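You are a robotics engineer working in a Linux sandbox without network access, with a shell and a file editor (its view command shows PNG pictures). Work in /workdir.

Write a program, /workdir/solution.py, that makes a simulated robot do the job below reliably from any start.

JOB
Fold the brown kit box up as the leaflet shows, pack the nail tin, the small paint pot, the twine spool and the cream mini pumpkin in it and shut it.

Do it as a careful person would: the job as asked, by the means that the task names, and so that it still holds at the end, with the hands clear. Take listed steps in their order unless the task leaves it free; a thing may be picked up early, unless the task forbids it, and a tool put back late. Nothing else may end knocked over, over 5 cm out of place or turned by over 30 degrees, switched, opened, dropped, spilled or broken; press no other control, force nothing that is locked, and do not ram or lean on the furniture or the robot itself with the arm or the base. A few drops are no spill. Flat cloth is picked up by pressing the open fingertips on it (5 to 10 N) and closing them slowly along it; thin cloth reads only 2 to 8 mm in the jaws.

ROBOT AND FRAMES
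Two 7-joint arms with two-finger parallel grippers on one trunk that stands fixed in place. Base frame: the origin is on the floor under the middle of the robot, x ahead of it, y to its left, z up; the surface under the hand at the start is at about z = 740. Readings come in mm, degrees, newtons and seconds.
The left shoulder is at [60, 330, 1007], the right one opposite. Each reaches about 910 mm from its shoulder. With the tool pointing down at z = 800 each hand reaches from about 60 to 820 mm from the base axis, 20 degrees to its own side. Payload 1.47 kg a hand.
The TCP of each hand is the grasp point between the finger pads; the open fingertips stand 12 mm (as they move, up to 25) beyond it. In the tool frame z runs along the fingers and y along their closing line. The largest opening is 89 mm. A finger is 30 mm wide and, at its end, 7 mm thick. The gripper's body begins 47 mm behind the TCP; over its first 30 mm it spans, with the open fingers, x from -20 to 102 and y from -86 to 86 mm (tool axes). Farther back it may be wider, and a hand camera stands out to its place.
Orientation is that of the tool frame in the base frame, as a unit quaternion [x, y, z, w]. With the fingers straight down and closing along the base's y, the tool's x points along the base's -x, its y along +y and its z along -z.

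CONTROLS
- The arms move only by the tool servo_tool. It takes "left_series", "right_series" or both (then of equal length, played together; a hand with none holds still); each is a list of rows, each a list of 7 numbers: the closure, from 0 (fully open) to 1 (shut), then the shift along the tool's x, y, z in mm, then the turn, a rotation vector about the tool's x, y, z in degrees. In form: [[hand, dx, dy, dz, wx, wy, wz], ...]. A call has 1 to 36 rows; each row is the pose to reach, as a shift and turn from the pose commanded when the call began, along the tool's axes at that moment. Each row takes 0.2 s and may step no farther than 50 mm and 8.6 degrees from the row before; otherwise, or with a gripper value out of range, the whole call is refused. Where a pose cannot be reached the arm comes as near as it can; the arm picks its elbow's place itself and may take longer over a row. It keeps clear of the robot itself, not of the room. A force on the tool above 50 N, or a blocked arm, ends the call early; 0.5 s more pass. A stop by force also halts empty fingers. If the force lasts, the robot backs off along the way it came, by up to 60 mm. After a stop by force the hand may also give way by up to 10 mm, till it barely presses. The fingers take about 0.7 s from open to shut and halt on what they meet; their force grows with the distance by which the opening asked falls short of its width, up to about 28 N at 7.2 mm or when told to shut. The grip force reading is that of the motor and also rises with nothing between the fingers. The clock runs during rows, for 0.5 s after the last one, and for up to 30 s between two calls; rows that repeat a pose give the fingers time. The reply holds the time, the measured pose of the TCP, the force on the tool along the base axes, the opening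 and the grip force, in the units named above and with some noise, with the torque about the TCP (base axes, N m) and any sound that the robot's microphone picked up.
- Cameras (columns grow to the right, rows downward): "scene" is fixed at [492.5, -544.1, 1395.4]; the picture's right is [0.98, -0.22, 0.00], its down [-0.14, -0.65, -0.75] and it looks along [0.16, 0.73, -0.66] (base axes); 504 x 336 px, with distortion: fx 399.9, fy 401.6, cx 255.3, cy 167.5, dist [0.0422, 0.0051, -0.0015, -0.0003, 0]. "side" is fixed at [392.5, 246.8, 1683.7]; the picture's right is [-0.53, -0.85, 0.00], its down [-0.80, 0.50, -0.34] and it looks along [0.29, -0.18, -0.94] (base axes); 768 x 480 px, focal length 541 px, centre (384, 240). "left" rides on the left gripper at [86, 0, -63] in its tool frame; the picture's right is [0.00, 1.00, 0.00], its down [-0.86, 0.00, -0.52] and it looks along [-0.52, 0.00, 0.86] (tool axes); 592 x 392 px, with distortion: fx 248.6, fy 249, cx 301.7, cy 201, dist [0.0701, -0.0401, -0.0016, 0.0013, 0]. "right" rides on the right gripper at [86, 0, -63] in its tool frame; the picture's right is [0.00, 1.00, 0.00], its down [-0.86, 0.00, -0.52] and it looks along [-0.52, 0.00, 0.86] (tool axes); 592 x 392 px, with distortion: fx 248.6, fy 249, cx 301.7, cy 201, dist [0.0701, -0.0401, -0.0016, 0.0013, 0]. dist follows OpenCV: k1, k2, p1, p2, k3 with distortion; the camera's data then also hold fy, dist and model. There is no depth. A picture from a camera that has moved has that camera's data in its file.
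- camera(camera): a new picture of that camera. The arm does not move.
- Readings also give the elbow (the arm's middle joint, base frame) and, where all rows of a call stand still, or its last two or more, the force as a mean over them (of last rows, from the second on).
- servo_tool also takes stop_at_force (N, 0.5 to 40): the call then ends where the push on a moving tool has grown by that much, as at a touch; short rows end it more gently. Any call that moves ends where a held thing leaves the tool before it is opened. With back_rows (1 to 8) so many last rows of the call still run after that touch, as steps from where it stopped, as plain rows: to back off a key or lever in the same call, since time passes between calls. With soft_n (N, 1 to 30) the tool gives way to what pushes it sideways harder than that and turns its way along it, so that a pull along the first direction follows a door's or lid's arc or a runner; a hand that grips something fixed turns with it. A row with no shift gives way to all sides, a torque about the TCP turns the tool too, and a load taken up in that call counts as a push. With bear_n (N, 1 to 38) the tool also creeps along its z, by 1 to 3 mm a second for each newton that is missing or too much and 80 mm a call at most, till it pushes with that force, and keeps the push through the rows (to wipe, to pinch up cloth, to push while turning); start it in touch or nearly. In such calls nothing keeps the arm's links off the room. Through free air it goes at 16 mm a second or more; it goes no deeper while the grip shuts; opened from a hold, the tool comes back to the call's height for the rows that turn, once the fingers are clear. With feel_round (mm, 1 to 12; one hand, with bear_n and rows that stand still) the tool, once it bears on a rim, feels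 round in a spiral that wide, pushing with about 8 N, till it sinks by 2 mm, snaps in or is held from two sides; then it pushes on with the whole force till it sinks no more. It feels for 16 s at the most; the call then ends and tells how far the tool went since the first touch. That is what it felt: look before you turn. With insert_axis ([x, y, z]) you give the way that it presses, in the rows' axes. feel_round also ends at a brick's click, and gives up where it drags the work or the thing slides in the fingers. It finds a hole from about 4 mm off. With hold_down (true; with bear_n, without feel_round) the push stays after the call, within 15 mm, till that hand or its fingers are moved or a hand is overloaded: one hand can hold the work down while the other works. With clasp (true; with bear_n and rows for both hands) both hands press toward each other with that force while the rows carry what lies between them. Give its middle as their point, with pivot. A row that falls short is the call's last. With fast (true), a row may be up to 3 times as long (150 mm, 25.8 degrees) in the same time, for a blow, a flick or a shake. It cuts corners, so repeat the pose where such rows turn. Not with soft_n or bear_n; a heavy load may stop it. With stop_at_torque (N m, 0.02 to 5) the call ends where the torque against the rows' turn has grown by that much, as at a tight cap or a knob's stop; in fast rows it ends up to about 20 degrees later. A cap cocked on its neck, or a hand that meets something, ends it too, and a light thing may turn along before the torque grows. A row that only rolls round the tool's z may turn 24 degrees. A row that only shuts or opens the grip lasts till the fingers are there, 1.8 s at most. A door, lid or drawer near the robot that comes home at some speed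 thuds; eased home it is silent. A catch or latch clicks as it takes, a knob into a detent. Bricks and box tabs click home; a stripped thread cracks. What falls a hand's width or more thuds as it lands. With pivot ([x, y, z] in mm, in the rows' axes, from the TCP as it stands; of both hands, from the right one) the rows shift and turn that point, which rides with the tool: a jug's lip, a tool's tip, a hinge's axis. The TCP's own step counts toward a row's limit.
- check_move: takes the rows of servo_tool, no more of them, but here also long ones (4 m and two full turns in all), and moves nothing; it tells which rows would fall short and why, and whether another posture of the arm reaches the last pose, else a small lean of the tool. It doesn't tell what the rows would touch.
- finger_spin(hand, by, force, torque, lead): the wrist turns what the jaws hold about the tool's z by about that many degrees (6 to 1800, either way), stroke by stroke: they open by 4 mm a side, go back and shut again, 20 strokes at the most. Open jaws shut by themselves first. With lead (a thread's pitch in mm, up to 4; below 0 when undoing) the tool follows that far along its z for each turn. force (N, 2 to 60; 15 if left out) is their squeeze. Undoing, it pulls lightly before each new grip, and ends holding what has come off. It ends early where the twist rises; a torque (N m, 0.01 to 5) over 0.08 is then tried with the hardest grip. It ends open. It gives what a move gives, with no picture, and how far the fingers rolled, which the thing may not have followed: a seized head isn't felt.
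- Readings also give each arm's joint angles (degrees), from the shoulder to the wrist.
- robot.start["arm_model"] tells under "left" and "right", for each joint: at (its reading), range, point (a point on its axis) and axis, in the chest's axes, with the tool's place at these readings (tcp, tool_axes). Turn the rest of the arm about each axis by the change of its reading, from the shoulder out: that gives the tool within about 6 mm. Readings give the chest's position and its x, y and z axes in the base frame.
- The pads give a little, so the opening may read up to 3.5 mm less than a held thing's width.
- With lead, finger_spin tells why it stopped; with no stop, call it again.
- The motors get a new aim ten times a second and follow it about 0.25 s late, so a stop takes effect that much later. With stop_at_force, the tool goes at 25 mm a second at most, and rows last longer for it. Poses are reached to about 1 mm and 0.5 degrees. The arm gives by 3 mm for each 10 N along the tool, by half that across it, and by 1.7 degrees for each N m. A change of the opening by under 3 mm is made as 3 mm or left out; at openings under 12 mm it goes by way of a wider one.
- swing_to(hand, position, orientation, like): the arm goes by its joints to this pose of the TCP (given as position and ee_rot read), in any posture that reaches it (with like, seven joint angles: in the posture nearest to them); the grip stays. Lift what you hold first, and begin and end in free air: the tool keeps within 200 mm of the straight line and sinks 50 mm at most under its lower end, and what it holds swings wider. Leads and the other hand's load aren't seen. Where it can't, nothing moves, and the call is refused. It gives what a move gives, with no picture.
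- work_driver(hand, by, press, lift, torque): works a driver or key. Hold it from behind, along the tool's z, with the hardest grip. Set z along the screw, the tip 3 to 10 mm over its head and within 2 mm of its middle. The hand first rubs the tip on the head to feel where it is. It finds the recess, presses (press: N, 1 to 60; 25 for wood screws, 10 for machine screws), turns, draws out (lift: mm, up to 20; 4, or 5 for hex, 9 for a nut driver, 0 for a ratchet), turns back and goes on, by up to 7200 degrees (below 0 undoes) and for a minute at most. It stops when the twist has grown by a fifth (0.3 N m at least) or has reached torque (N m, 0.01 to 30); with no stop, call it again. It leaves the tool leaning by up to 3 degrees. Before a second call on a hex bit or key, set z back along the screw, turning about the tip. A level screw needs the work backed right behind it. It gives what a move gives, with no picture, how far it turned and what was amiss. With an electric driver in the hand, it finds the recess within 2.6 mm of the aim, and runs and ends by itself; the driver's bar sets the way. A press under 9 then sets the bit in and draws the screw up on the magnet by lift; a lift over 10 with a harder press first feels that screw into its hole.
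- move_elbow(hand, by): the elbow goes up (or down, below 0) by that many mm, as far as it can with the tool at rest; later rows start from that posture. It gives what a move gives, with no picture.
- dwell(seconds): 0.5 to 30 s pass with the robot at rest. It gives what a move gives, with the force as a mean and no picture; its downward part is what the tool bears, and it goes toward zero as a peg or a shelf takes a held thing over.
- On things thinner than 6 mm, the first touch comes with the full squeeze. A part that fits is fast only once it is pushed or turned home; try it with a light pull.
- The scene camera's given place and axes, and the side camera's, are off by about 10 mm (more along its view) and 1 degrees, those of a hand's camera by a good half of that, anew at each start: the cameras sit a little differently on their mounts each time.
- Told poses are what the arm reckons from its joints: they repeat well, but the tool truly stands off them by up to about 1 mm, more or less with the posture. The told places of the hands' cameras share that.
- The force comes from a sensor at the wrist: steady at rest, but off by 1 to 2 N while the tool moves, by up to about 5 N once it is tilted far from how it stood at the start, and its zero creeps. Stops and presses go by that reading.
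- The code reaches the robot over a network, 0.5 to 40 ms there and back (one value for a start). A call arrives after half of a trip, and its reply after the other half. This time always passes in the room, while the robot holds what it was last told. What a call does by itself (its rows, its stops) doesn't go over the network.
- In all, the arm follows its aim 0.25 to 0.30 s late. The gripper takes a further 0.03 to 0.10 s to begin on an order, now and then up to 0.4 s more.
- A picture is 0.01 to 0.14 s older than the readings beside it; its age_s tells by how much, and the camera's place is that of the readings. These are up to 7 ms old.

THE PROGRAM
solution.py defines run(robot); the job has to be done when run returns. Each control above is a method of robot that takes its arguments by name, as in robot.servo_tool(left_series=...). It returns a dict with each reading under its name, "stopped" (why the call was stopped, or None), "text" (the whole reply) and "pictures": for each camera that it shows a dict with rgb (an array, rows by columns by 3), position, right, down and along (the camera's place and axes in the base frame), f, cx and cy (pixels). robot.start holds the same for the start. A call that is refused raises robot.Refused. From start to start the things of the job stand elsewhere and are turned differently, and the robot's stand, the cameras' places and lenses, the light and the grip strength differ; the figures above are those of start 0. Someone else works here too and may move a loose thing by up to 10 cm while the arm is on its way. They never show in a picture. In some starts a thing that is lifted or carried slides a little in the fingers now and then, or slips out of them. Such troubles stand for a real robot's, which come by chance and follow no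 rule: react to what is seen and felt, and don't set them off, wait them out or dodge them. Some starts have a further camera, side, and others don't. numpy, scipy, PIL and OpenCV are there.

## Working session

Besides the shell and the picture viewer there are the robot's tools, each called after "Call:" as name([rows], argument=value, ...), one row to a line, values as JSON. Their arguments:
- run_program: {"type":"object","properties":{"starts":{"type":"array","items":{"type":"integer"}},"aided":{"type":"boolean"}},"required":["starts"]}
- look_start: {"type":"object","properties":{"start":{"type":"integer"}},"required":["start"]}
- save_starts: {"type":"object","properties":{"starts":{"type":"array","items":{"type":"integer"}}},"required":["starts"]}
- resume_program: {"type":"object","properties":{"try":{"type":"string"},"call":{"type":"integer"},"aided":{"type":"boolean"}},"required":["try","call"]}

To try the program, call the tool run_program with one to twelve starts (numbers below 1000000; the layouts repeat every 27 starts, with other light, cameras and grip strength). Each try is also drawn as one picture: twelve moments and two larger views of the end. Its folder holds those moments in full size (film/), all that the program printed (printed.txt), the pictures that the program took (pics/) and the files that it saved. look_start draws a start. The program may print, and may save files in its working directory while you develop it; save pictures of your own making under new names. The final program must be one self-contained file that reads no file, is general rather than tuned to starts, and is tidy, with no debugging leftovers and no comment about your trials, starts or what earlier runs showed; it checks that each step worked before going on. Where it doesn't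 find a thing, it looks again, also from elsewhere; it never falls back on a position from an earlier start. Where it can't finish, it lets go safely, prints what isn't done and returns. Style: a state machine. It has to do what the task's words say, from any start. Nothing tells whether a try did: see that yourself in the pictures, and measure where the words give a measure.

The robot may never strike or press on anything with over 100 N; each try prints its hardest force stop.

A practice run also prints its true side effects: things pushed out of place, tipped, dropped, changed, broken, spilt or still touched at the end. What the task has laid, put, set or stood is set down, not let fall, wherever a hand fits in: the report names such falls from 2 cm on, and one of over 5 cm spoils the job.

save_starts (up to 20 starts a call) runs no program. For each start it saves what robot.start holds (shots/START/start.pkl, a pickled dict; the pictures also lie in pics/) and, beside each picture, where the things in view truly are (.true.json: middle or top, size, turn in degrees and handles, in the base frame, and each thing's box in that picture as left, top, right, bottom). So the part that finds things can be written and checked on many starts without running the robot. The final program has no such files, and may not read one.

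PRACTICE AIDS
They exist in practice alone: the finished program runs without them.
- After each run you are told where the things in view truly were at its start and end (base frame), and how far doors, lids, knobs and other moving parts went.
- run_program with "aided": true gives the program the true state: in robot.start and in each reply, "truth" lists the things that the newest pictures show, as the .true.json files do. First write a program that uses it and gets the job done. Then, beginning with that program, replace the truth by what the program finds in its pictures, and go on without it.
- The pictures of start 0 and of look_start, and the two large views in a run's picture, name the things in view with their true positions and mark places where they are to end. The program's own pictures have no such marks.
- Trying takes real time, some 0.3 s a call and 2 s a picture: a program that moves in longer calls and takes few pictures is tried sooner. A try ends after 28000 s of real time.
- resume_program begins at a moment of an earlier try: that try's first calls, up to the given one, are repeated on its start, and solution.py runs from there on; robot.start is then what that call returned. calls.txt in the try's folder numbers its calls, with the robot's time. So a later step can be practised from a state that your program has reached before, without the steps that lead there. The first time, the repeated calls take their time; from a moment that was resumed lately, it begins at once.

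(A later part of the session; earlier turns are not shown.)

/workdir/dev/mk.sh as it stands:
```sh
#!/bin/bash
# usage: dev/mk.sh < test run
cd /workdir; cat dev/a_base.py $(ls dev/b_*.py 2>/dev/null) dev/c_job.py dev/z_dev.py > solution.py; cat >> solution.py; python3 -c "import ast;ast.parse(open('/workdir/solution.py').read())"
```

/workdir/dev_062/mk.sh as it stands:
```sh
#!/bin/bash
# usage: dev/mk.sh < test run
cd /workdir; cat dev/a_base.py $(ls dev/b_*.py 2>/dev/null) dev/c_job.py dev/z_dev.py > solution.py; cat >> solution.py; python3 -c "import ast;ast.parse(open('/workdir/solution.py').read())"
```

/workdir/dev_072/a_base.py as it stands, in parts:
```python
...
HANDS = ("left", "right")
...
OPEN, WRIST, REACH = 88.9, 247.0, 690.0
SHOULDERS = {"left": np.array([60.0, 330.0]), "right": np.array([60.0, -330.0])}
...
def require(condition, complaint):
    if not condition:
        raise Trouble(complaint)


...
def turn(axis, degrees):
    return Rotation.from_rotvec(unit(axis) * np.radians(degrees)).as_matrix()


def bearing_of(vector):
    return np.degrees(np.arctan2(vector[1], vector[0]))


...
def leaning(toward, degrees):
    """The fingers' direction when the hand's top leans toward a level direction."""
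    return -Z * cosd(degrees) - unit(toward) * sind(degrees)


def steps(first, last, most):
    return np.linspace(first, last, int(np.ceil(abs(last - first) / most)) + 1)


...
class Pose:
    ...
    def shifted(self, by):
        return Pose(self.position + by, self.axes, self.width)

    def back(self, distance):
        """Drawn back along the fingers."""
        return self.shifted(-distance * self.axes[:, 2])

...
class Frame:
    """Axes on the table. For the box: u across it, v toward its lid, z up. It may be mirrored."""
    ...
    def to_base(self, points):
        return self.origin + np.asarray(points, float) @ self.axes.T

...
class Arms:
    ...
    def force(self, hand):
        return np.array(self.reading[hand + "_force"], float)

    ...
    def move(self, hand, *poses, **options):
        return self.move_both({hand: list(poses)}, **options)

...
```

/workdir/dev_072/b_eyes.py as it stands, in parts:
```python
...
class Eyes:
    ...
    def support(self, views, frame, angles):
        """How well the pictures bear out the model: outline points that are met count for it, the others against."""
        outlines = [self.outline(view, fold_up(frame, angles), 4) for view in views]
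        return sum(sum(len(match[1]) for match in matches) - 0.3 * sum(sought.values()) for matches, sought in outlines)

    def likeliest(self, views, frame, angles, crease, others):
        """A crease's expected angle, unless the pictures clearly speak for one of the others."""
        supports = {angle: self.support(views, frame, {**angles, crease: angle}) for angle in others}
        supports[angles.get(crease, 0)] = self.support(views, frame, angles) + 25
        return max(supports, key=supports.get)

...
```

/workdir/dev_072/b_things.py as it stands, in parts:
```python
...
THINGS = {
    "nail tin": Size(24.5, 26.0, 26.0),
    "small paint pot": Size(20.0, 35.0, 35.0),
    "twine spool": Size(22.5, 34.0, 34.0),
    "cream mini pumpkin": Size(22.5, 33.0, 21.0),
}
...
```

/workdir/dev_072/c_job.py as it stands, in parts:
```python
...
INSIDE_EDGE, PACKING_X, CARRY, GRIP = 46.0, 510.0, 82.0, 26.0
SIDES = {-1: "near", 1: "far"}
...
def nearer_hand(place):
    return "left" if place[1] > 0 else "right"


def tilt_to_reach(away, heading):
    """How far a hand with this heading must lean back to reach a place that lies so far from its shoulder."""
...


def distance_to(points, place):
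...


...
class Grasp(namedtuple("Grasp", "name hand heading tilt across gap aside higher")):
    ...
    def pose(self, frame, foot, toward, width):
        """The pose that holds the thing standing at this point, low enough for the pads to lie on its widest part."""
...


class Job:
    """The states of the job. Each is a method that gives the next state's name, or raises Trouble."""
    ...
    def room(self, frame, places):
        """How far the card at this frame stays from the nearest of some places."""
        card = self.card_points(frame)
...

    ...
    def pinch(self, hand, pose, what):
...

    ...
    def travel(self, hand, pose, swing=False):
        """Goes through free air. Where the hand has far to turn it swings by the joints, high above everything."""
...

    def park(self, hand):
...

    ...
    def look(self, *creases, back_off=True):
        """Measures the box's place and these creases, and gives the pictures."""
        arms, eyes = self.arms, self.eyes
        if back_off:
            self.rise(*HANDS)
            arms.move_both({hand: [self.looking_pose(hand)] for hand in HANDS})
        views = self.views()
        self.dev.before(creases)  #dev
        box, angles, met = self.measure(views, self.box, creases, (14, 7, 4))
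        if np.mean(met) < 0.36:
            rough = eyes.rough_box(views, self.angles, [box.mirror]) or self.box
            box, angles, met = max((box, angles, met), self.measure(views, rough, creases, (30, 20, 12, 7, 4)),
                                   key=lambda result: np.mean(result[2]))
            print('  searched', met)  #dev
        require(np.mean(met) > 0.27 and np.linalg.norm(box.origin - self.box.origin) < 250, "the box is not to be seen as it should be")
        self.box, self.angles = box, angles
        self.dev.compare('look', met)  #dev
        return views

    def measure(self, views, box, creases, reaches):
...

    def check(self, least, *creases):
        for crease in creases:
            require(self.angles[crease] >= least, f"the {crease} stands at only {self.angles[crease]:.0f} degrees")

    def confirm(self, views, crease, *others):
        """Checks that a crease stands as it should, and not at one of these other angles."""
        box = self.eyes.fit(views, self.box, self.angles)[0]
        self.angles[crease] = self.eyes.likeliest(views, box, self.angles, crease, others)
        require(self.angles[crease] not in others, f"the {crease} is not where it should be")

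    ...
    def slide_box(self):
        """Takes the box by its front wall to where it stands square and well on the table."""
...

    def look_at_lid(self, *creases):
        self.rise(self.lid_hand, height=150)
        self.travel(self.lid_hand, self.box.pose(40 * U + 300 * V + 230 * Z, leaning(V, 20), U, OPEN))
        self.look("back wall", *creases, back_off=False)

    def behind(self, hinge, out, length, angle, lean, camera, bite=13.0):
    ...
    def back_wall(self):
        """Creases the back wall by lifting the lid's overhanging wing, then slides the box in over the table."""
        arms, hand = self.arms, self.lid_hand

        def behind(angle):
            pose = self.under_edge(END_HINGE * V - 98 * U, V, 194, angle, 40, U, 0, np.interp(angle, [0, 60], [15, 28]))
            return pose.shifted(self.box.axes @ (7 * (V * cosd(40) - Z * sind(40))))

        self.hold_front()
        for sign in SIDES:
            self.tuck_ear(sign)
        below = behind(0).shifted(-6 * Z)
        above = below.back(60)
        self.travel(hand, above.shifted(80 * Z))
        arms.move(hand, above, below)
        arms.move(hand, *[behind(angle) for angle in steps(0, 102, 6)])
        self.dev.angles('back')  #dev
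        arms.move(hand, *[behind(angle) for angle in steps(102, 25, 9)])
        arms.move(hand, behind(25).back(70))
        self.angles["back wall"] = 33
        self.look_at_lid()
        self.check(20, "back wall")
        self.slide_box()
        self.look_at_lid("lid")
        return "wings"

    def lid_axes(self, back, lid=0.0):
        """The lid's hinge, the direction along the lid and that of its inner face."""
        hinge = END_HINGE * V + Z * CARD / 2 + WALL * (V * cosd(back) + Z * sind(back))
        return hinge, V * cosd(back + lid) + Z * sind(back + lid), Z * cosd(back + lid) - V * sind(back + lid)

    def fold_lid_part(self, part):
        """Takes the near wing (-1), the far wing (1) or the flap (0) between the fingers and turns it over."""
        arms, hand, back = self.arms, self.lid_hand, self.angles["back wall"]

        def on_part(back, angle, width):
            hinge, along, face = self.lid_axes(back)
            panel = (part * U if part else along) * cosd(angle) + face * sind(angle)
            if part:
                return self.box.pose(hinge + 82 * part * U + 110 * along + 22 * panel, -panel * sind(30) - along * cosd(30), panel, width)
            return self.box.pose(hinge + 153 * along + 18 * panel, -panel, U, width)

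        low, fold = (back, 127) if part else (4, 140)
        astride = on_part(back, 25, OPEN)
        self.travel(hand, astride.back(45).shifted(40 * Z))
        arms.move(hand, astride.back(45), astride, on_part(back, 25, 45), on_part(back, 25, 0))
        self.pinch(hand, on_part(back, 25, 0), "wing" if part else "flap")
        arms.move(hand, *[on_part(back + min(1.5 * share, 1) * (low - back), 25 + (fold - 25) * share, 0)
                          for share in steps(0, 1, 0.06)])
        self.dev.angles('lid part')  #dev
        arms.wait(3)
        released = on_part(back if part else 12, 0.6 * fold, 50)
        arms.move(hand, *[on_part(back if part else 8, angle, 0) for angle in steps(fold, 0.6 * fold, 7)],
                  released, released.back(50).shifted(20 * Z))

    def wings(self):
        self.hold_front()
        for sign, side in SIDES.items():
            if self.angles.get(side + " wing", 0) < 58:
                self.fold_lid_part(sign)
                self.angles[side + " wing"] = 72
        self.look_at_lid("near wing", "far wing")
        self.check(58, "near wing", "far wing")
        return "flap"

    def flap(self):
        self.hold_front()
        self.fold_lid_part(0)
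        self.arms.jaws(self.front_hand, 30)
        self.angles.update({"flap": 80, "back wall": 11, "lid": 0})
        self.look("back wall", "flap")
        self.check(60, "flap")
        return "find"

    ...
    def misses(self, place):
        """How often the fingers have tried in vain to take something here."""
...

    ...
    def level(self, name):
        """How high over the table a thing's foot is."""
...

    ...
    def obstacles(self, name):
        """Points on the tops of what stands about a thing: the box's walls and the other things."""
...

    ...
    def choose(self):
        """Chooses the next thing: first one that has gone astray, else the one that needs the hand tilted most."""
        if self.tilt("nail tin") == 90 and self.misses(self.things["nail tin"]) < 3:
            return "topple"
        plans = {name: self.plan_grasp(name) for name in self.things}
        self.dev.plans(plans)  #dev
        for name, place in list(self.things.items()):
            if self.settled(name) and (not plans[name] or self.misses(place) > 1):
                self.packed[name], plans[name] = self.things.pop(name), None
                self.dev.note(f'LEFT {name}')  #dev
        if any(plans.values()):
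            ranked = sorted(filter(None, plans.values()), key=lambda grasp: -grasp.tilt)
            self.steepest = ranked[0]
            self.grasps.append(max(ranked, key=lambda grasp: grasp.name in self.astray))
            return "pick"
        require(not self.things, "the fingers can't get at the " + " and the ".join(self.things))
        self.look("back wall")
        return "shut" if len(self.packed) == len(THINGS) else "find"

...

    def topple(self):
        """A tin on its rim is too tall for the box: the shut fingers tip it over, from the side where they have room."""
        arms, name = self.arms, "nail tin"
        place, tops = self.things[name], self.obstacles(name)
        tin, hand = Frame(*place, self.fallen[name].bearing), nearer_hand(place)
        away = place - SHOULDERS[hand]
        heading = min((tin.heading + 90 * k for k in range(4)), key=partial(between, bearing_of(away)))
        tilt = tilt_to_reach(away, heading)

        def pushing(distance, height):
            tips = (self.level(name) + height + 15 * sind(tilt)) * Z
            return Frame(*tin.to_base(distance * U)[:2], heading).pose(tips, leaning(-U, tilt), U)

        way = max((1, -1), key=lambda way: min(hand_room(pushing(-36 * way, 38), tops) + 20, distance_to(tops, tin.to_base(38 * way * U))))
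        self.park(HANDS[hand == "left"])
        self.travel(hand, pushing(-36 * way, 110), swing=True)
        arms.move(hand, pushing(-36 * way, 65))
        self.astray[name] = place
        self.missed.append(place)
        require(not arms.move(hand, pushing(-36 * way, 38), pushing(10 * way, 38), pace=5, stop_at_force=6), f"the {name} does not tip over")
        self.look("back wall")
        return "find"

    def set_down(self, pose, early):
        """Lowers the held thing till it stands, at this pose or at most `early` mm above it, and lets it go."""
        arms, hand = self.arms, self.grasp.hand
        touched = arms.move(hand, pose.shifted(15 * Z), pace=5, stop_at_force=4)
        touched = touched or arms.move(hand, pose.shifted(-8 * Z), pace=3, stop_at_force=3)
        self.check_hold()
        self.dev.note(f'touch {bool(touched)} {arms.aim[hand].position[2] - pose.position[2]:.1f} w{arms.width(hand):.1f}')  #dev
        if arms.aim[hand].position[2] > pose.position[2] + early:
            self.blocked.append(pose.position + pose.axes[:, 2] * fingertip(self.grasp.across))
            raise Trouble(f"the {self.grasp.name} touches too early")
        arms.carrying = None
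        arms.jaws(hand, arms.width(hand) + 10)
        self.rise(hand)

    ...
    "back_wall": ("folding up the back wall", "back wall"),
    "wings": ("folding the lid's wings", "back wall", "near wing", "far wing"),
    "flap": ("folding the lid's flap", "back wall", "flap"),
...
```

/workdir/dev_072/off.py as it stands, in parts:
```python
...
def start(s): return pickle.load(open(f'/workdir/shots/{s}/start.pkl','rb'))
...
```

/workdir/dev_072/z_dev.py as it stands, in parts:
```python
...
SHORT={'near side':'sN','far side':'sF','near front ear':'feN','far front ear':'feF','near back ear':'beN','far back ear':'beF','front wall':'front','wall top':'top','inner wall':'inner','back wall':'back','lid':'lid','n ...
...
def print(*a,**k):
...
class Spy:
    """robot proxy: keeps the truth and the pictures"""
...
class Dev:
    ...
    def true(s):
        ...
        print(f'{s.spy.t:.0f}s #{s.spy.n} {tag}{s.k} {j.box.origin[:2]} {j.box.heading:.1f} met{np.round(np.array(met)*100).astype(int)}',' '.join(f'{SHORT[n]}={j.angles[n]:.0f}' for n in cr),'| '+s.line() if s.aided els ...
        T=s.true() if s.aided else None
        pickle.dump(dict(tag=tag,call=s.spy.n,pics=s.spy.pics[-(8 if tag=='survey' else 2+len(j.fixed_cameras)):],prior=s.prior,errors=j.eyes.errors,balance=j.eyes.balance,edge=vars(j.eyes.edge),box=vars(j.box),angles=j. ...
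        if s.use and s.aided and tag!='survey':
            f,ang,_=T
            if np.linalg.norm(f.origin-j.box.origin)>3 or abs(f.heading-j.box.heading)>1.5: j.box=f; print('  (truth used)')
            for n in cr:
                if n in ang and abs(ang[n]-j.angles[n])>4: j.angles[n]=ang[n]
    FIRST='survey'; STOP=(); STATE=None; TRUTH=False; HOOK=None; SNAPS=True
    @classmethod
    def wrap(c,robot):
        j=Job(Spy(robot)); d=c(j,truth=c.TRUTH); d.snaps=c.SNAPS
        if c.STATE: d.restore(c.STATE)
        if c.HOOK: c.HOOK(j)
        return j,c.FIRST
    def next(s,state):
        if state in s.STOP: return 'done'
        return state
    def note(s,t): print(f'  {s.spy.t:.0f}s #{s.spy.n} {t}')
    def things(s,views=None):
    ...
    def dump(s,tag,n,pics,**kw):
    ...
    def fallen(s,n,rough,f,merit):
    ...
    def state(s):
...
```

```bash
cd /workdir; cat dev/state.py dev/ed.py; cat > /tmp/edit5.py <<'E'
import re
p='/workdir/dev/c_job.py'; s=open(p).read()
def rep(a,b):
    global s
    assert s.count(a)==1,(s.count(a),a); s=s.replace(a,b)
rep('''            box, angles, met = max((box, angles, met), self.measure(views, rough, creases, (30, 20, 12, 7, 4)),
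                                   key=lambda result: np.mean(result[2]))
            print('  searched', met)  #dev
        require(np.mean(met) > 0.27 and''','''            elsewhere = self.measure(views, rough, creases, (30, 20, 12, 7, 4))
            self.dev.note(f'searched {np.mean(met):.2f} {np.mean(elsewhere[2]):.2f} {np.linalg.norm(elsewhere[0].origin-box.origin):.0f}')  #dev
            if np.mean(elsewhere[2]) > np.mean(met) + 0.04:
                box, angles, met = elsewhere
        require(np.mean(met) > 0.18 and''')
rep('''        self.angles[crease] = self.eyes.likeliest(views, box, self.angles, crease, others)
''','''        self.dev.confirm(views, box, crease, others)  #dev
        self.angles[crease] = self.eyes.likeliest(views, box, self.angles, crease, others)
''')
rep('''    def look_at_lid(self, *creases):
''','''    def look_at_lid(self):
''')
rep('''        self.look("back wall", *creases, back_off=False)
''','''        return self.look("back wall", back_off=False)
''')
rep('''overhanging wing, then slides the box in over the table."""''','''overhanging wing."""''')
rep('''        self.check(20, "back wall")
        self.slide_box()
        self.look_at_lid("lid")
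        return "wings"
''','''        self.check(20, "back wall")
        return "slide_in"

    def slide_in(self):
        self.slide_box()
        self.look_at_lid()
        require(self.box.origin[0] > PACKING_X - 25, "the box does not follow the fingers")
        return "wings"
''')
rep('''        low, fold = (back, 127) if part else (4, 140)
        astride = on_part(back, 25, OPEN)
        self.travel(hand, astride.back(45).shifted(40 * Z))
        arms.move(hand, astride.back(45), astride, on_part(back, 25, 45), on_part(back, 25, 0))
        self.pinch(hand, on_part(back, 25, 0), "wing" if part else "flap")
        arms.move(hand, *[on_part(back + min(1.5 * share, 1) * (low - back), 25 + (fold - 25) * share, 0)
                          for share in steps(0, 1, 0.06)])
''','''        low, first, fold = (back, 25, 127) if part else (4, max(25, 56 - back), 140)
        astride = on_part(back, first, OPEN)
        self.travel(hand, astride.back(45).shifted(40 * Z))
        arms.move(hand, astride.back(45), astride, on_part(back, first, 45), on_part(back, first, 0))
        self.pinch(hand, on_part(back, first, 0), "wing" if part else "flap")
        arms.move(hand, *[on_part(back + min(1.5 * share, 1) * (low - back), first + (fold - first) * share, 0)
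                          for share in steps(0, 1, 0.06)])
''')
rep('''        self.look_at_lid("near wing", "far wing")
        self.check(58, "near wing", "far wing")
''','''        views = self.look_at_lid()
        for side in SIDES.values():
            self.confirm(views, side + " wing", 0, 20, 40)
''')
rep('''        self.look("back wall", "flap")
        self.check(60, "flap")
''','''        self.confirm(self.look("back wall"), "flap", 0, 20, 40)
''')
rep('''    def check(self, least, *creases):
        for crease in creases:
            require(self.angles[crease] >= least, f"the {crease} stands at only {self.angles[crease]:.0f} degrees")
''','''    def check(self, least, crease):
        require(self.angles[crease] >= least, f"the {crease} stands at only {self.angles[crease]:.0f} degrees")
''')
rep('''    "wings": (''','''    "slide_in": ("sliding the box in over the table", "back wall"),
    "wings": (''')
a=s.index('    def topple(self):'); b=s.index('    def set_down(self')
s=s[:a]+'''    def topple(self):
        """A tin on its rim is too tall for the box: the shut fingers bear on its top and draw it over to where there is room."""
        arms, name = self.arms, "nail tin"
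        place, tops, height = self.things[name], self.obstacles(name), 2 * THINGS[name].radius
        tin = max((Frame(*place, self.fallen[name].bearing + by) for by in (0, 180)),
                  key=lambda tin: distance_to(tops, tin.to_base(38 * U)))
        hand = nearer_hand(place)
        away = place - SHOULDERS[hand]
        tilt = max(tilt_to_reach(away, bearing_of(away)), 25)
        top = Frame(*tin.to_base(5 * U)[:2], bearing_of(away)).pose(
            (self.level(name) + height) * Z + 15 * leaning(-U, tilt + 90), leaning(-U, tilt), U)
        self.park(HANDS[hand == "left"])
        self.travel(hand, top.shifted(60 * Z), swing=True)
        arms.move(hand, top.shifted(18 * Z))
        self.astray[name] = place
        self.missed.append(place)
        require(arms.move(hand, top.shifted(-8 * Z), pace=2, stop_at_force=3), f"the {name} is not under the fingers")
        self.dev.note(f'on top {arms.aim[hand].position[2] - top.position[2]:.1f} {arms.force(hand)}')  #dev
        lever = (height - 1.5) * Z - 10 * U
        arms.move(hand, *[arms.aim[hand].shifted(tin.axes @ (turn(V, angle) @ lever + 10 * U) - height * Z) for angle in steps(0, 42, 3)])
        self.dev.note(f'drawn {arms.force(hand)}')  #dev
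        self.look("back wall")
        return "find"

'''+s[b:]
rep('''self.misses(self.things["nail tin"]) < 3''','''len(self.missed) < 8''')
open(p,'w').write(s)
p='/workdir/dev/z_dev.py'; s=open(p).read()
rep('''    def note(s,t)''','''    def confirm(s,views,box,crease,others):
        j=s.job; S=lambda a:j.eyes.support(views,box,{**j.angles,crease:a}); s.k+=1
        m={a:S(a) for a in others}; w=max(m,key=m.get)
        s.note(f"confirm {SHORT[crease]} {j.angles[crease]:.0f} vs {w}: {S(j.angles[crease])-m[w]:.0f}"+(f" true {s.true()[1].get(crease)}" if s.aided else ''))
        T=s.true() if s.aided else None
        pickle.dump(dict(tag='confirm',pics=s.spy.pics[-len(views):],errors=j.eyes.errors,balance=j.eyes.balance,edge=vars(j.eyes.edge),box=vars(box),angles=j.angles,crease=crease,others=others,true=T and (vars(T[0]),T[1])),open(f'conf{s.k:02d}.pkl','wb'))
    def note(s,t)''')
rep('''        j=Job(Spy(robot));''','''        if c.NOSIDE: robot.start['pictures'].pop('side',None)
        j=Job(Spy(robot));''')
rep("FIRST='survey';","NOSIDE=False; FIRST='survey';")
open(p,'w').write(s)
E
python3 /tmp/edit5.py; grep -n "DROP tin" -A6 runs/072_start39/log.txt | cut -c1-150; grep -n "DROP tin" -A8 runs/072_start43/log.txt | cut -c1-150; ls runs/072_start39/*.pkl | sed -n 1,40p | xargs -n1 basename | tr '\n' ' '
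```

```text
# state.py RUNDIR_GLOB CALL -> prints a python literal with the state at the last look before CALL
import sys,glob,pickle
d=glob.glob(f'/workdir/runs/{sys.argv[1]}')[0]; c=int(sys.argv[2])
best=None
for f in sorted(glob.glob(d+'/look*.pkl')):
    x=pickle.load(open(f,'rb'))
    if x['call']<=c: best=x
print('Dev.STATE='+repr(pickle.dumps({k:best.get(k) for k in ('box','angles','errors','balance','edge','fixed','things','packed')})))
class Ed:
    def __init__(s,p): s.p='/workdir/dev/'+p; s.s=open(s.p).read()
    def rep(s,a,b):
        assert s.s.count(a)>=1,a
        s.s=s.s.replace(a,b,1); return s
    def block(s,a,b,new):
        i=s.s.index(a); j=s.s.index(b,i) if b else len(s.s)
        s.s=s.s[:i]+new+s.s[j:]; return s
    def save(s): open(s.p,'w').write(s.s)
above20.pkl above23.pkl above24.pkl above25.pkl above28.pkl above29.pkl above30.pkl above33.pkl above34.pkl above35.pkl above38.pkl above39.pkl above40.pkl above43.pkl above44.pkl above45.pkl above48.pkl above49.pkl above50.pkl find15.pkl find19.pkl find22.pkl find27.pkl find32.pkl find37.pkl find42.pkl find47.pkl look01.pkl look03.pkl look04.pkl look05.pkl look06.pkl look07.pkl look08.pkl look09.pkl look10.pkl look11.pkl look12.pkl look13.pkl look14.pkl 
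```

```bash
cd /workdir; for r in 072_start39 072_start43; do grep "DROP nail tin" -A5 runs/$r/log.txt | cut -c1-120; done; grep -n "" runs/072_start39/calls.txt | sed -n 262,285p | cut -c1-90
```

```text
  438s #256 DROP nail tin front at [ 53. -77.]
Trouble in place: dropped on purpose
453s #270 look18 [509.  -66.3] 0.5 met[54 59 53 73] back=9 | d[-1.   0.3] -0.5 t0 sF=89 beF=98 front=90 top=81 inner=98 
  458s #276 things t pot[760. 182.]:0.67 e1.8 spool[ 832. -186.]:0.71 e1.5 mpkin[ 738. -249.]:0.94 e1.6
  474s #279 above l tin 0.46>0.47/0.47 uv[ 55. -60.] L3 t90 b90 | e1.7 foot-1 t87 y106
498s #291 look21 [506.5 -24.4] 5.1 met[52 60 58 69] back=10 | d[-0.4  0.4] -0.1 t0 beN=95 beF=98 front=90 top=81 inner=9
  634s #368 DROP nail tin top at [28. 22.]
Trouble in place: dropped on purpose
648s #382 look29 [510.6 -62.5] 0.8 met[76 85 72 66] back=10 | d[-1.6 -0.5] -0.8 t0 sF=89 beF=96 front=90 top=82 inner=97
  652s #388 things mpkin[ 715. -198.]:0.79 e1.4
  668s #391 above l tin 0.47>0.46/0.46 uv[13. 11.] L3 t90 b45 | e3.2 foot-7 t87 y41
  668s #391 inbox spool 0.37 moved 21 e1
262:262 444.6 s servo_tool
263:263 445.8 s servo_tool
264:264 449.1 s servo_tool
265:265 450.4 s servo_tool
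266:266 452.8 s servo_tool
267:267 452.9 s camera
268:268 452.9 s camera
269:269 453.0 s camera
270:270 453.0 s camera
271:271 453.9 s camera
272:272 454.0 s camera
273:273 455.6 s servo_tool
274:274 458.0 s servo_tool
275:275 458.0 s camera
276:276 458.1 s camera
277:277 471.9 s servo_tool
278:278 474.1 s servo_tool
279:279 474.1 s camera
280:280 484.4 s servo_tool
281:281 485.6 s servo_tool
282:282 488.0 s swing_to
283:283 489.1 s servo_tool
284:284 490.1 s servo_tool
285:285 493.9 s servo_tool
```

```bash
cd /workdir; cat > dev/res.sh <<'E'
#!/bin/bash
# res.sh RUN CALL "astray names" [extra]
cd /workdir; (python3 dev/state.py $1 $2; cat <<F
def hook(j):
    for n in "$3".split(','):
        if n: j.astray[n]=j.box.origin[:2].copy()
Dev.HOOK=hook; Dev.FIRST='find'; Dev.SNAPS=False
$4
F
) | dev/mk.sh
E
chmod +x dev/res.sh; dev/res.sh 072_start39 270 "nail tin" "Dev.STOP=('shut',)"
```

```text
(no output)
```

Call:
resume_program(try="072_start39", call=270, aided=true)

```text
start 39: the program ran to its end; ended at 612 s after 86 calls; force stops 0; side effects: kit nails was dropped, not set down; nail tin was let fall 7 cm into its place; picture: runs/075_start39/film.png
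truly, at the start (base frame, mm): brown kit box middle [594.0, -2.0, 741.0], turned 21.0 degrees; nail tin middle [836.0, 32.0, 753.0], turned -34.0 degrees; brown kit box inside top [594.0, 0.0, 743.0], turned 21.0 degrees; small paint pot middle [761.0, 181.0, 757.0], turned 152.0 degrees; twine spool middle [831.0, -187.0, 757.0], turned 125.0 degrees; cream mini pumpkin middle [738.0, -250.0, 758.0], turned -85.0 degrees; brown kit box left front ear middle [529.0, -142.0, 741.0], turned to -0.0 degrees (shut 90.0, open 0.0); brown kit box left lid wing middle [426.0, 158.0, 741.0], turned to 0.0 degrees (shut 90.0, open 0.0); brown kit box lid middle [521.0, 191.0, 741.0], turned to -0.0 degrees (shut 90.0, open 0.0); brown kit box lid flap middle [486.0, 281.0, 741.0], turned to 0.0 degrees (shut 90.0, open 0.0); brown kit box left back ear middle [453.0, 57.0, 741.0], turned to 0.0 degrees (shut 90.0, open 0.0); brown kit box left side middle [491.0, -41.0, 741.0], turned to 0.0 degrees (shut 90.0, open 0.0); brown kit box back wall middle [556.0, 97.0, 741.0], turned to -0.0 degrees (shut 90.0, open 0.0); brown kit box right lid wing middle [613.0, 230.0, 741.0], turned to 0.0 degrees (shut 90.0, open 0.0); brown kit box wall top middle [642.0, -126.0, 741.0], turned to -0.0 degrees (shut 90.0, open 0.0); brown kit box inner wall middle [651.0, -151.0, 741.0], turned to 0.0 degrees (shut 90.0, open 0.0)
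truly, at the end (base frame, mm): brown kit box middle [509.0, -67.0, 741.0], turned 0.0 degrees; nail tin middle [564.0, -111.0, 756.0], turned 98.0 degrees; brown kit box inside top [509.0, -66.0, 743.0], turned 0.0 degrees; small paint pot middle [472.0, -88.0, 761.0], turned 76.0 degrees; twine spool middle [472.0, -35.0, 760.0], turned -155.0 degrees; cream mini pumpkin middle [546.0, -33.0, 761.0], turned -2.0 degrees; brown kit box wall top middle [509.0, -146.0, 790.0], turned to 81.9 degrees (shut 90.0, open 0.0); brown kit box right lid wing middle [597.0, 137.0, 780.0], turned to 72.0 degrees (shut 90.0, open 0.0); brown kit box lid flap middle [510.0, 213.0, 793.0], turned to 79.4 degrees (shut 90.0, open 0.0); brown kit box front wall middle [509.0, -149.0, 766.0], turned to 89.5 degrees (shut 90.0, open 0.0); brown kit box lid middle [509.0, 137.0, 762.0], turned to -1.5 degrees (shut 90.0, open 0.0); brown kit box inner wall middle [509.0, -142.0, 767.0], turned to 97.1 degrees (shut 90.0, open 0.0); brown kit box left lid wing middle [422.0, 138.0, 780.0], turned to 71.4 degrees (shut 90.0, open 0.0); brown kit box right back ear middle [569.0, 7.0, 766.0], turned to 98.9 degrees (shut 90.0, open 0.0); brown kit box back wall middle [509.0, 38.0, 746.0], turned to 10.4 degrees (shut 90.0, open 0.0); brown kit box right side middle [596.0, -68.0, 766.0], turned to 88.9 degrees (shut 90.0, open 0.0)
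truly, parts that move: brown kit box left front ear turns from 90 (shut) to 0 (open) degrees: -0 at the start, -1.2 to 146.4 on the way, 89.6 at the end; brown kit box left lid wing turns from 90 (shut) to 0 (open) degrees: 0 at the start, 0 to 126.4 on the way, 71.4 at the end; brown kit box lid turns from 90 (shut) to 0 (open) degrees: -0 at the start, -2.7 to 13.7 on the way, -1.5 at the end; brown kit box lid flap turns from 90 (shut) to 0 (open) degrees: 0 at the start, 0 to 139.5 on the way, 79.4 at the end; brown kit box left back ear turns from 90 (shut) to 0 (open) degrees: 0 at the start, -1.2 to 166.7 on the way, 95.3 at the end; brown kit box left side turns from 90 (shut) to 0 (open) degrees: 0 at the start, 0 to 134.9 on the way, 89 at the end; brown kit box back wall turns from 90 (shut) to 0 (open) degrees: -0 at the start, -0.4 to 10.4 on the way, 10.4 at the end; brown kit box right lid wing turns from 90 (shut) to 0 (open) degrees: 0 at the start, 0 to 126.4 on the way, 72 at the end
```

```bash
cd /workdir; d=$(ls -d runs/* | tail -1); echo $d; cut -c1-150 $d/log.txt | head -40; dev/res.sh 072_start43 382 "nail tin" "Dev.STOP=('shut',)"
```

```text
runs/075_start39
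  456s #6 things t pot[760. 182.]:0.74 e1.7 spool[ 832. -186.]:0.74 e1.5 mpkin[ 737. -248.]:0.92 e1.6
  472s #9 above l tin 0.51>0.51/0.51 uv[ 54. -60.] L3 t90 b90 | e1.6 foot-2 t87 y105
  488s #15 on top -0.2 [0.6 0.2 1.4]
  491s #16 drawn [1.  0.4 0.7]
494s #22 look3 [509.2 -67.3] 0.2 met[42 59 58 77] back=9 | d[-0.2 -0.7] -0.2 t0 sF=89 feN=90 feF=90 beF=99 front=90 top=82 inner=97 back=10 lid=-2 wN=
  498s #28 things t pot[760. 182.]:0.74 e1.8 spool[ 832. -186.]:0.70 e1.6 mpkin[ 738. -248.]:0.93 e1.7
  512s #31 above l tin 0.56>0.56/0.50 uv[ 54. -43.] L3 t0 b0 | e1.6 foot3 t180 y8
  512s #31 plans l tin:None
  512s #31 LEFT nail tin
  544s #45 touch True 0.5 w44.9
  547s #47 packed twine spool right [11 24 45 12  0  0] at[-37.  34.] off [-0.1 -1.6] z[743.0, 777.0] t0
  558s #56 aim small paint pot was [761.5 184. ] seen [761.5 184. ] 0.37 true [761.0, 181.0, 757.0]
  575s #62 touch True 0.2 w39.6
  578s #64 packed small paint pot left [-12   6  40  12   0   0] at[-37. -22.] off [-0.3  1.4] z[743.0, 778.0] t0
  605s #78 touch True -0.2 w45.5
  608s #80 packed cream mini pumpkin right [ 7  0 45 12  0  0] at[37. 34.] off [-0.1  0.1] z[743.0, 780.0] t0
612s #86 look12 [509.6 -67.2] 0.2 met[58 61 56 76] back=9 | d[-0.6  0.2] -0.2 t0 sF=89 beF=99 front=90 top=82 inner=97 back=10 lid=-2 wN=71 wF=72 flap
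The box is folded, packed and shut.
```

Call:
resume_program(try="072_start43", call=382, aided=true)

```text
start 43: the program ran to its end; ended at 739 s after 43 calls; force stops 0; side effects: kit paint was dropped, not set down; small paint pot was let fall 8 cm into its place; picture: runs/076_start43/film.png
truly, at the start (base frame, mm): brown kit box middle [595.0, 48.0, 741.0], turned 20.0 degrees; nail tin middle [744.0, 214.0, 753.0], turned -7.0 degrees; brown kit box inside top [594.0, 50.0, 743.0], turned 20.0 degrees; small paint pot middle [813.0, -30.0, 757.0], turned -82.0 degrees; twine spool middle [806.0, 67.0, 757.0], turned -80.0 degrees; cream mini pumpkin middle [714.0, -199.0, 758.0], turned 131.0 degrees; brown kit box left front ear middle [528.0, -90.0, 741.0], turned to -0.0 degrees (shut 90.0, open 0.0); brown kit box left lid wing middle [429.0, 211.0, 741.0], turned to 0.0 degrees (shut 90.0, open 0.0); brown kit box lid middle [525.0, 242.0, 741.0], turned to 0.0 degrees (shut 90.0, open 0.0); brown kit box lid flap middle [492.0, 332.0, 741.0], turned to 0.0 degrees (shut 90.0, open 0.0); brown kit box left back ear middle [455.0, 109.0, 741.0], turned to 0.0 degrees (shut 90.0, open 0.0); brown kit box left side middle [491.0, 10.0, 741.0], turned to 0.0 degrees (shut 90.0, open 0.0); brown kit box back wall middle [559.0, 148.0, 741.0], turned to -0.0 degrees (shut 90.0, open 0.0); brown kit box inner wall middle [649.0, -102.0, 741.0], turned to 0.0 degrees (shut 90.0, open 0.0); brown kit box wall top middle [640.0, -77.0, 741.0], turned to -0.0 degrees (shut 90.0, open 0.0); brown kit box front wall middle [631.0, -51.0, 741.0], turned to -0.0 degrees (shut 90.0, open 0.0)
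truly, at the end (base frame, mm): brown kit box middle [509.0, -63.0, 741.0], turned 0.0 degrees; nail tin middle [474.0, -84.0, 756.0], turned 5.0 degrees; brown kit box inside top [509.0, -61.0, 743.0], turned 0.0 degrees; small paint pot middle [633.0, -43.0, 760.0], turned 73.0 degrees; twine spool middle [572.0, -15.0, 765.0], turned -180.0 degrees; cream mini pumpkin middle [549.0, -83.0, 761.0], turned -150.0 degrees; brown kit box wall top middle [510.0, -141.0, 790.0], turned to 80.2 degrees (shut 90.0, open 0.0); brown kit box right lid wing middle [596.0, 143.0, 780.0], turned to 71.2 degrees (shut 90.0, open 0.0); brown kit box lid flap middle [508.0, 218.0, 793.0], turned to 79.5 degrees (shut 90.0, open 0.0); brown kit box lid middle [508.0, 142.0, 762.0], turned to -1.7 degrees (shut 90.0, open 0.0); brown kit box front wall middle [510.0, -145.0, 766.0], turned to 89.5 degrees (shut 90.0, open 0.0); brown kit box inner wall middle [510.0, -138.0, 767.0], turned to 98.8 degrees (shut 90.0, open 0.0); brown kit box left lid wing middle [421.0, 142.0, 780.0], turned to 72.3 degrees (shut 90.0, open 0.0); brown kit box right back ear middle [569.0, 12.0, 766.0], turned to 96.6 degrees (shut 90.0, open 0.0); brown kit box back wall middle [509.0, 42.0, 746.0], turned to 10.5 degrees (shut 90.0, open 0.0); brown kit box right side middle [596.0, -62.0, 766.0], turned to 88.8 degrees (shut 90.0, open 0.0)
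truly, parts that move: brown kit box left front ear turns from 90 (shut) to 0 (open) degrees: -0 at the start, -0.1 to 146.7 on the way, 89.6 at the end; brown kit box left lid wing turns from 90 (shut) to 0 (open) degrees: 0 at the start, -0.3 to 126.9 on the way, 72.3 at the end; brown kit box lid turns from 90 (shut) to 0 (open) degrees: 0 at the start, -4.8 to 14.4 on the way, -1.7 at the end; brown kit box lid flap turns from 90 (shut) to 0 (open) degrees: 0 at the start, 0 to 139.8 on the way, 79.5 at the end; brown kit box left back ear turns from 90 (shut) to 0 (open) degrees: 0 at the start, -0.1 to 167.2 on the way, 95.2 at the end; brown kit box left side turns from 90 (shut) to 0 (open) degrees: 0 at the start, 0 to 134.1 on the way, 89.9 at the end; brown kit box back wall turns from 90 (shut) to 0 (open) degrees: -0 at the start, -0.9 to 10.5 on the way, 10.5 at the end; brown kit box inner wall turns from 90 (shut) to 0 (open) degrees: 0 at the start, 0 to 110.9 on the way, 98.8 at the end
```

```bash
cd /workdir; d=$(ls -d runs/* | tail -1); echo $d; cut -c1-150 $d/log.txt | head -40
```

```text
runs/076_start43
  657s #6 things mpkin[ 714. -198.]:0.73 e1.2
  673s #9 above l tin 0.57>0.59/0.57 uv[ 13. -20.] L3 t0 b0 | e1.1 foot3 t180 y112
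  673s #9 inbox t pot 0.35 moved 0 e163
  673s #9 inbox spool 0.41 moved 27 e2
  673s #9 plans l tin:('l', -72, 0, 49, 12, 0, 0)
  704s #19 touch True 0.4 w49.1
  706s #21 packed nail tin left [-72   0  49  12   0   0] at[-37. -22.] off [0.2 1. ] z[743.0, 769.0] t180
  733s #35 touch True 0.2 w45.5
  736s #37 packed cream mini pumpkin right [11  0 45 12  0  0] at[ 37. -22.] off [1.2 1. ] z[743.0, 780.0] t0
739s #43 look5 [511.4 -62.5] 0.8 met[65 80 71 66] back=9 | d[-2.4 -0.5] -0.8 t0 sF=89 feN=90 feF=90 beF=97 front=90 top=80 inner=99 back=10 lid=-2 wN=
The box is folded, packed and shut.
```

```bash
cd /workdir
echo "Dev.SNAPS=False; Dev.NOSIDE=True" | dev/mk.sh
```

```text
(no output)
```

Call:
run_program(starts=[80,88,89,90,91,92,93,94,95,96], aided=true)

```text
start 80: the program ran to its end; ended at 597 s after 344 calls; force stops 0; side effects: none; picture: runs/077_start80/film.png
truly, at the start (base frame, mm): brown kit box middle [536.0, 78.0, 741.0], turned 159.0 degrees; nail tin middle [750.0, 350.0, 753.0], turned -143.0 degrees; brown kit box inside top [535.0, 76.0, 743.0], turned 159.0 degrees; small paint pot middle [775.0, 268.0, 757.0], turned 60.0 degrees; twine spool middle [825.0, 107.0, 757.0], turned 172.0 degrees; cream mini pumpkin middle [798.0, 10.0, 758.0], turned 7.0 degrees; brown kit box lid middle [460.0, -114.0, 741.0], turned to -0.0 degrees (shut 90.0, open 0.0); brown kit box back wall middle [497.0, -21.0, 741.0], turned to -0.0 degrees (shut 90.0, open 0.0); brown kit box right lid wing middle [366.0, -80.0, 741.0], turned to 0.0 degrees (shut 90.0, open 0.0); brown kit box right back ear middle [394.0, 20.0, 741.0], turned to 0.0 degrees (shut 90.0, open 0.0); brown kit box left lid wing middle [552.0,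 -154.0, 741.0], turned to 0.0 degrees (shut 90.0, open 0.0); brown kit box lid flap middle [425.0, -204.0, 741.0], turned to 0.0 degrees (shut 90.0, open 0.0); brown kit box right front ear middle [472.0, 218.0, 741.0], turned to -0.0 degrees (shut 90.0, open 0.0); brown kit box left back ear middle [600.0, -61.0, 741.0], turned to 0.0 degrees (shut 90.0, open 0.0); brown kit box inner wall middle [594.0, 227.0, 741.0], turned to -0.0 degrees (shut 90.0, open 0.0); brown kit box right side middle [433.0, 118.0, 741.0], turned to -0.0 degrees (shut 90.0, open 0.0)
truly, at the end (base frame, mm): brown kit box middle [507.0, 70.0, 741.0], turned 180.0 degrees; nail tin middle [545.0, 91.0, 756.0], turned 125.0 degrees; brown kit box inside top [507.0, 68.0, 743.0], turned 180.0 degrees; small paint pot middle [469.0, 91.0, 761.0], turned -25.0 degrees; twine spool middle [544.0, 33.0, 760.0], turned 99.0 degrees; cream mini pumpkin middle [470.0, 33.0, 761.0], turned -58.0 degrees; brown kit box wall top middle [507.0, 148.0, 790.0], turned to 80.8 degrees (shut 90.0, open 0.0); brown kit box left front ear middle [565.0, 148.0, 766.0], turned to 89.6 degrees (shut 90.0, open 0.0); brown kit box front wall middle [507.0, 151.0, 766.0], turned to 89.5 degrees (shut 90.0, open 0.0); brown kit box inner wall middle [507.0, 144.0, 767.0], turned to 98.3 degrees (shut 90.0, open 0.0); brown kit box lid flap middle [507.0, 141.0, 767.0], turned to 90.1 degrees (shut 90.0, open 0.0); brown kit box lid middle [507.0, 65.0, 788.0], turned to 90.3 degrees (shut 90.0, open 0.0); brown kit box right front ear middle [450.0, 148.0, 766.0], turned to 89.6 degrees (shut 90.0, open 0.0); brown kit box left back ear middle [567.0, -7.0, 766.0], turned to 94.0 degrees (shut 90.0, open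 0.0); brown kit box back wall middle [507.0, -12.0, 766.0], turned to 90.6 degrees (shut 90.0, open 0.0); brown kit box left lid wing middle [590.0, 68.0, 770.0], turned to 87.7 degrees (shut 90.0, open 0.0)
truly, parts that move: brown kit box lid turns from 90 (shut) to 0 (open) degrees: -0 at the start, -1.8 to 90.3 on the way, 90.3 at the end; brown kit box back wall turns from 90 (shut) to 0 (open) degrees: -0 at the start, -0.9 to 90.7 on the way, 90.6 at the end; brown kit box right lid wing turns from 90 (shut) to 0 (open) degrees: 0 at the start, 0 to 126.6 on the way, 87.7 at the end; brown kit box right back ear turns from 90 (shut) to 0 (open) degrees: 0 at the start, -3.2 to 169.2 on the way, 94.6 at the end; brown kit box left lid wing turns from 90 (shut) to 0 (open) degrees: 0 at the start, 0 to 126.4 on the way, 87.7 at the end; brown kit box lid flap turns from 90 (shut) to 0 (open) degrees: 0 at the start, 0 to 139.7 on the way, 90.1 at the end; brown kit box right front ear turns from 90 (shut) to 0 (open) degrees: -0 at the start, -3.3 to 146.4 on the way, 89.6 at the end; brown kit box left back ear turns from 90 (shut) to 0 (open) degrees: 0 at the start, -2 to 168.4 on the way, 94 at the end

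start 88: the program ran to its end; ended at 590 s after 335 calls; force stops 0; side effects: none; picture: runs/077_start88/film.png
truly, at the start (base frame, mm): brown kit box middle [534.0, -58.0, 741.0], turned 177.0 degrees; nail tin middle [828.0, 58.0, 753.0], turned 180.0 degrees; brown kit box inside top [534.0, -60.0, 743.0], turned 177.0 degrees; small paint pot middle [743.0, 19.0, 757.0], turned 83.0 degrees; twine spool middle [794.0, -303.0, 757.0], turned 88.0 degrees; cream mini pumpkin middle [790.0, -132.0, 758.0], turned 21.0 degrees; brown kit box right lid wing middle [422.0, -262.0, 741.0], turned to 0.0 degrees (shut 90.0, open 0.0); brown kit box right front ear middle [429.0, 55.0, 741.0], turned to -0.0 degrees (shut 90.0, open 0.0); brown kit box right back ear middle [418.0, -157.0, 741.0], turned to 0.0 degrees (shut 90.0, open 0.0); brown kit box lid middle [523.0, -264.0, 741.0], turned to 0.0 degrees (shut 90.0, open 0.0); brown kit box back wall middle [528.0, -164.0, 741.0], turned to -0.0 degrees (shut 90.0, open 0.0); brown kit box right side middle [423.0, -52.0, 741.0], turned to 0.0 degrees (shut 90.0, open 0.0); brown kit box lid flap middle [518.0, -360.0, 741.0], turned to 0.0 degrees (shut 90.0, open 0.0); brown kit box inner wall middle [542.0, 102.0, 741.0], turned to 0.0 degrees (shut 90.0, open 0.0); brown kit box wall top middle [541.0, 75.0, 741.0], turned to -0.0 degrees (shut 90.0, open 0.0); brown kit box front wall middle [539.0, 47.0, 741.0], turned to -0.0 degrees (shut 90.0, open 0.0)
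truly, at the end (base frame, mm): brown kit box middle [508.0, 69.0, 741.0], turned 179.0 degrees; nail tin middle [470.0, 34.0, 756.0], turned 112.0 degrees; brown kit box inside top [508.0, 67.0, 743.0], turned 179.0 degrees; small paint pot middle [546.0, 34.0, 761.0], turned 16.0 degrees; twine spool middle [548.0, 91.0, 760.0], turned 175.0 degrees; cream mini pumpkin middle [473.0, 91.0, 761.0], turned 95.0 degrees; brown kit box wall top middle [509.0, 148.0, 790.0], turned to 80.5 degrees (shut 90.0, open 0.0); brown kit box left front ear middle [567.0, 147.0, 766.0], turned to 89.6 degrees (shut 90.0, open 0.0); brown kit box front wall middle [509.0, 151.0, 766.0], turned to 89.5 degrees (shut 90.0, open 0.0); brown kit box inner wall middle [509.0, 144.0, 767.0], turned to 98.6 degrees (shut 90.0, open 0.0); brown kit box lid flap middle [509.0, 141.0, 767.0], turned to 89.9 degrees (shut 90.0, open 0.0); brown kit box lid middle [508.0, 65.0, 788.0], turned to 90.5 degrees (shut 90.0, open 0.0); brown kit box right front ear middle [452.0, 148.0, 766.0], turned to 89.6 degrees (shut 90.0, open 0.0); brown kit box left back ear middle [567.0, -8.0, 766.0], turned to 93.7 degrees (shut 90.0, open 0.0); brown kit box back wall middle [507.0, -12.0, 766.0], turned to 90.6 degrees (shut 90.0, open 0.0); brown kit box left lid wing middle [591.0, 66.0, 769.0], turned to 87.7 degrees (shut 90.0, open 0.0)
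truly, parts that move: brown kit box right lid wing turns from 90 (shut) to 0 (open) degrees: 0 at the start, -0.5 to 127.2 on the way, 87.5 at the end; brown kit box right front ear turns from 90 (shut) to 0 (open) degrees: -0 at the start, -0.9 to 146.4 on the way, 89.6 at the end; brown kit box right back ear turns from 90 (shut) to 0 (open) degrees: 0 at the start, -0.9 to 167.2 on the way, 94.7 at the end; brown kit box lid turns from 90 (shut) to 0 (open) degrees: 0 at the start, -2.8 to 90.5 on the way, 90.5 at the end; brown kit box back wall turns from 90 (shut) to 0 (open) degrees: -0 at the start, -0.6 to 90.7 on the way, 90.6 at the end; brown kit box right side turns from 90 (shut) to 0 (open) degrees: 0 at the start, 0 to 134.6 on the way, 89.6 at the end; brown kit box lid flap turns from 90 (shut) to 0 (open) degrees: 0 at the start, 0 to 139.8 on the way, 89.9 at the end; brown kit box inner wall turns from 90 (shut) to 0 (open) degrees: 0 at the start, 0 to 111.4 on the way, 98.6 at the end

start 89: the program ran to its end; ended at 613 s after 348 calls; force stops 0; side effects: none; picture: runs/077_start89/film.png
truly, at the start (base frame, mm): brown kit box middle [548.0, 202.0, 741.0], turned 2.0 degrees; nail tin middle [794.0, 368.0, 753.0], turned 85.0 degrees; brown kit box inside top [548.0, 204.0, 743.0], turned 2.0 degrees; small paint pot middle [758.0, 76.0, 757.0], turned -85.0 degrees; twine spool middle [691.0, -98.0, 757.0], turned 120.0 degrees; cream mini pumpkin middle [739.0, 244.0, 758.0], turned 45.0 degrees; brown kit box inner wall middle [554.0, 42.0, 741.0], turned to 0.0 degrees (shut 90.0, open 0.0); brown kit box left front ear middle [441.0, 91.0, 741.0], turned to -0.0 degrees (shut 90.0, open 0.0); brown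 kit box wall top middle [553.0, 69.0, 741.0], turned to -0.0 degrees (shut 90.0, open 0.0); brown kit box front wall middle [552.0, 97.0, 741.0], turned to -0.0 degrees (shut 90.0, open 0.0); brown kit box left back ear middle [434.0, 303.0, 741.0], turned to 0.0 degrees (shut 90.0, open 0.0); brown kit box left side middle [437.0, 198.0, 741.0], turned to 0.0 degrees (shut 90.0, open 0.0); brown kit box left lid wing middle [440.0, 408.0, 741.0], turned to 0.0 degrees (shut 90.0, open 0.0); brown kit box right front ear middle [662.0, 99.0, 741.0], turned to -0.0 degrees (shut 90.0, open 0.0); brown kit box back wall middle [544.0, 308.0, 741.0], turned to -0.0 degrees (shut 90.0, open 0.0); brown kit box lid middle [540.0, 408.0, 741.0], turned to 0.0 degrees (shut 90.0, open 0.0)
truly, at the end (base frame, mm): brown kit box middle [508.0, -69.0, 741.0], turned 0.0 degrees; nail tin middle [547.0, -92.0, 756.0], turned -9.0 degrees; small paint pot middle [471.0, -94.0, 761.0], turned -155.0 degrees; twine spool middle [473.0, -37.0, 760.0], turned -170.0 degrees; cream mini pumpkin middle [544.0, -39.0, 761.0], turned -38.0 degrees; brown kit box wall top middle [508.0, -148.0, 790.0], turned to 81.8 degrees (shut 90.0, open 0.0); brown kit box right front ear middle [566.0, -148.0, 766.0], turned to 89.6 degrees (shut 90.0, open 0.0); brown kit box front wall middle [508.0, -151.0, 766.0], turned to 89.5 degrees (shut 90.0, open 0.0); brown kit box inner wall middle [508.0, -144.0, 767.0], turned to 97.2 degrees (shut 90.0, open 0.0); brown kit box lid flap middle [508.0, -141.0, 767.0], turned to 89.9 degrees (shut 90.0, open 0.0); brown kit box lid middle [508.0, -65.0, 788.0], turned to 90.5 degrees (shut 90.0, open 0.0); brown kit box left front ear middle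 [451.0, -148.0, 766.0], turned to 89.6 degrees (shut 90.0, open 0.0); brown kit box right back ear middle [569.0, 6.0, 766.0], turned to 96.4 degrees (shut 90.0, open 0.0); brown kit box back wall middle [509.0, 12.0, 766.0], turned to 90.7 degrees (shut 90.0, open 0.0); brown kit box right lid wing middle [591.0, -68.0, 769.0], turned to 87.7 degrees (shut 90.0, open 0.0); brown kit box right side middle [595.0, -70.0, 766.0], turned to 89.4 degrees (shut 90.0, open 0.0)
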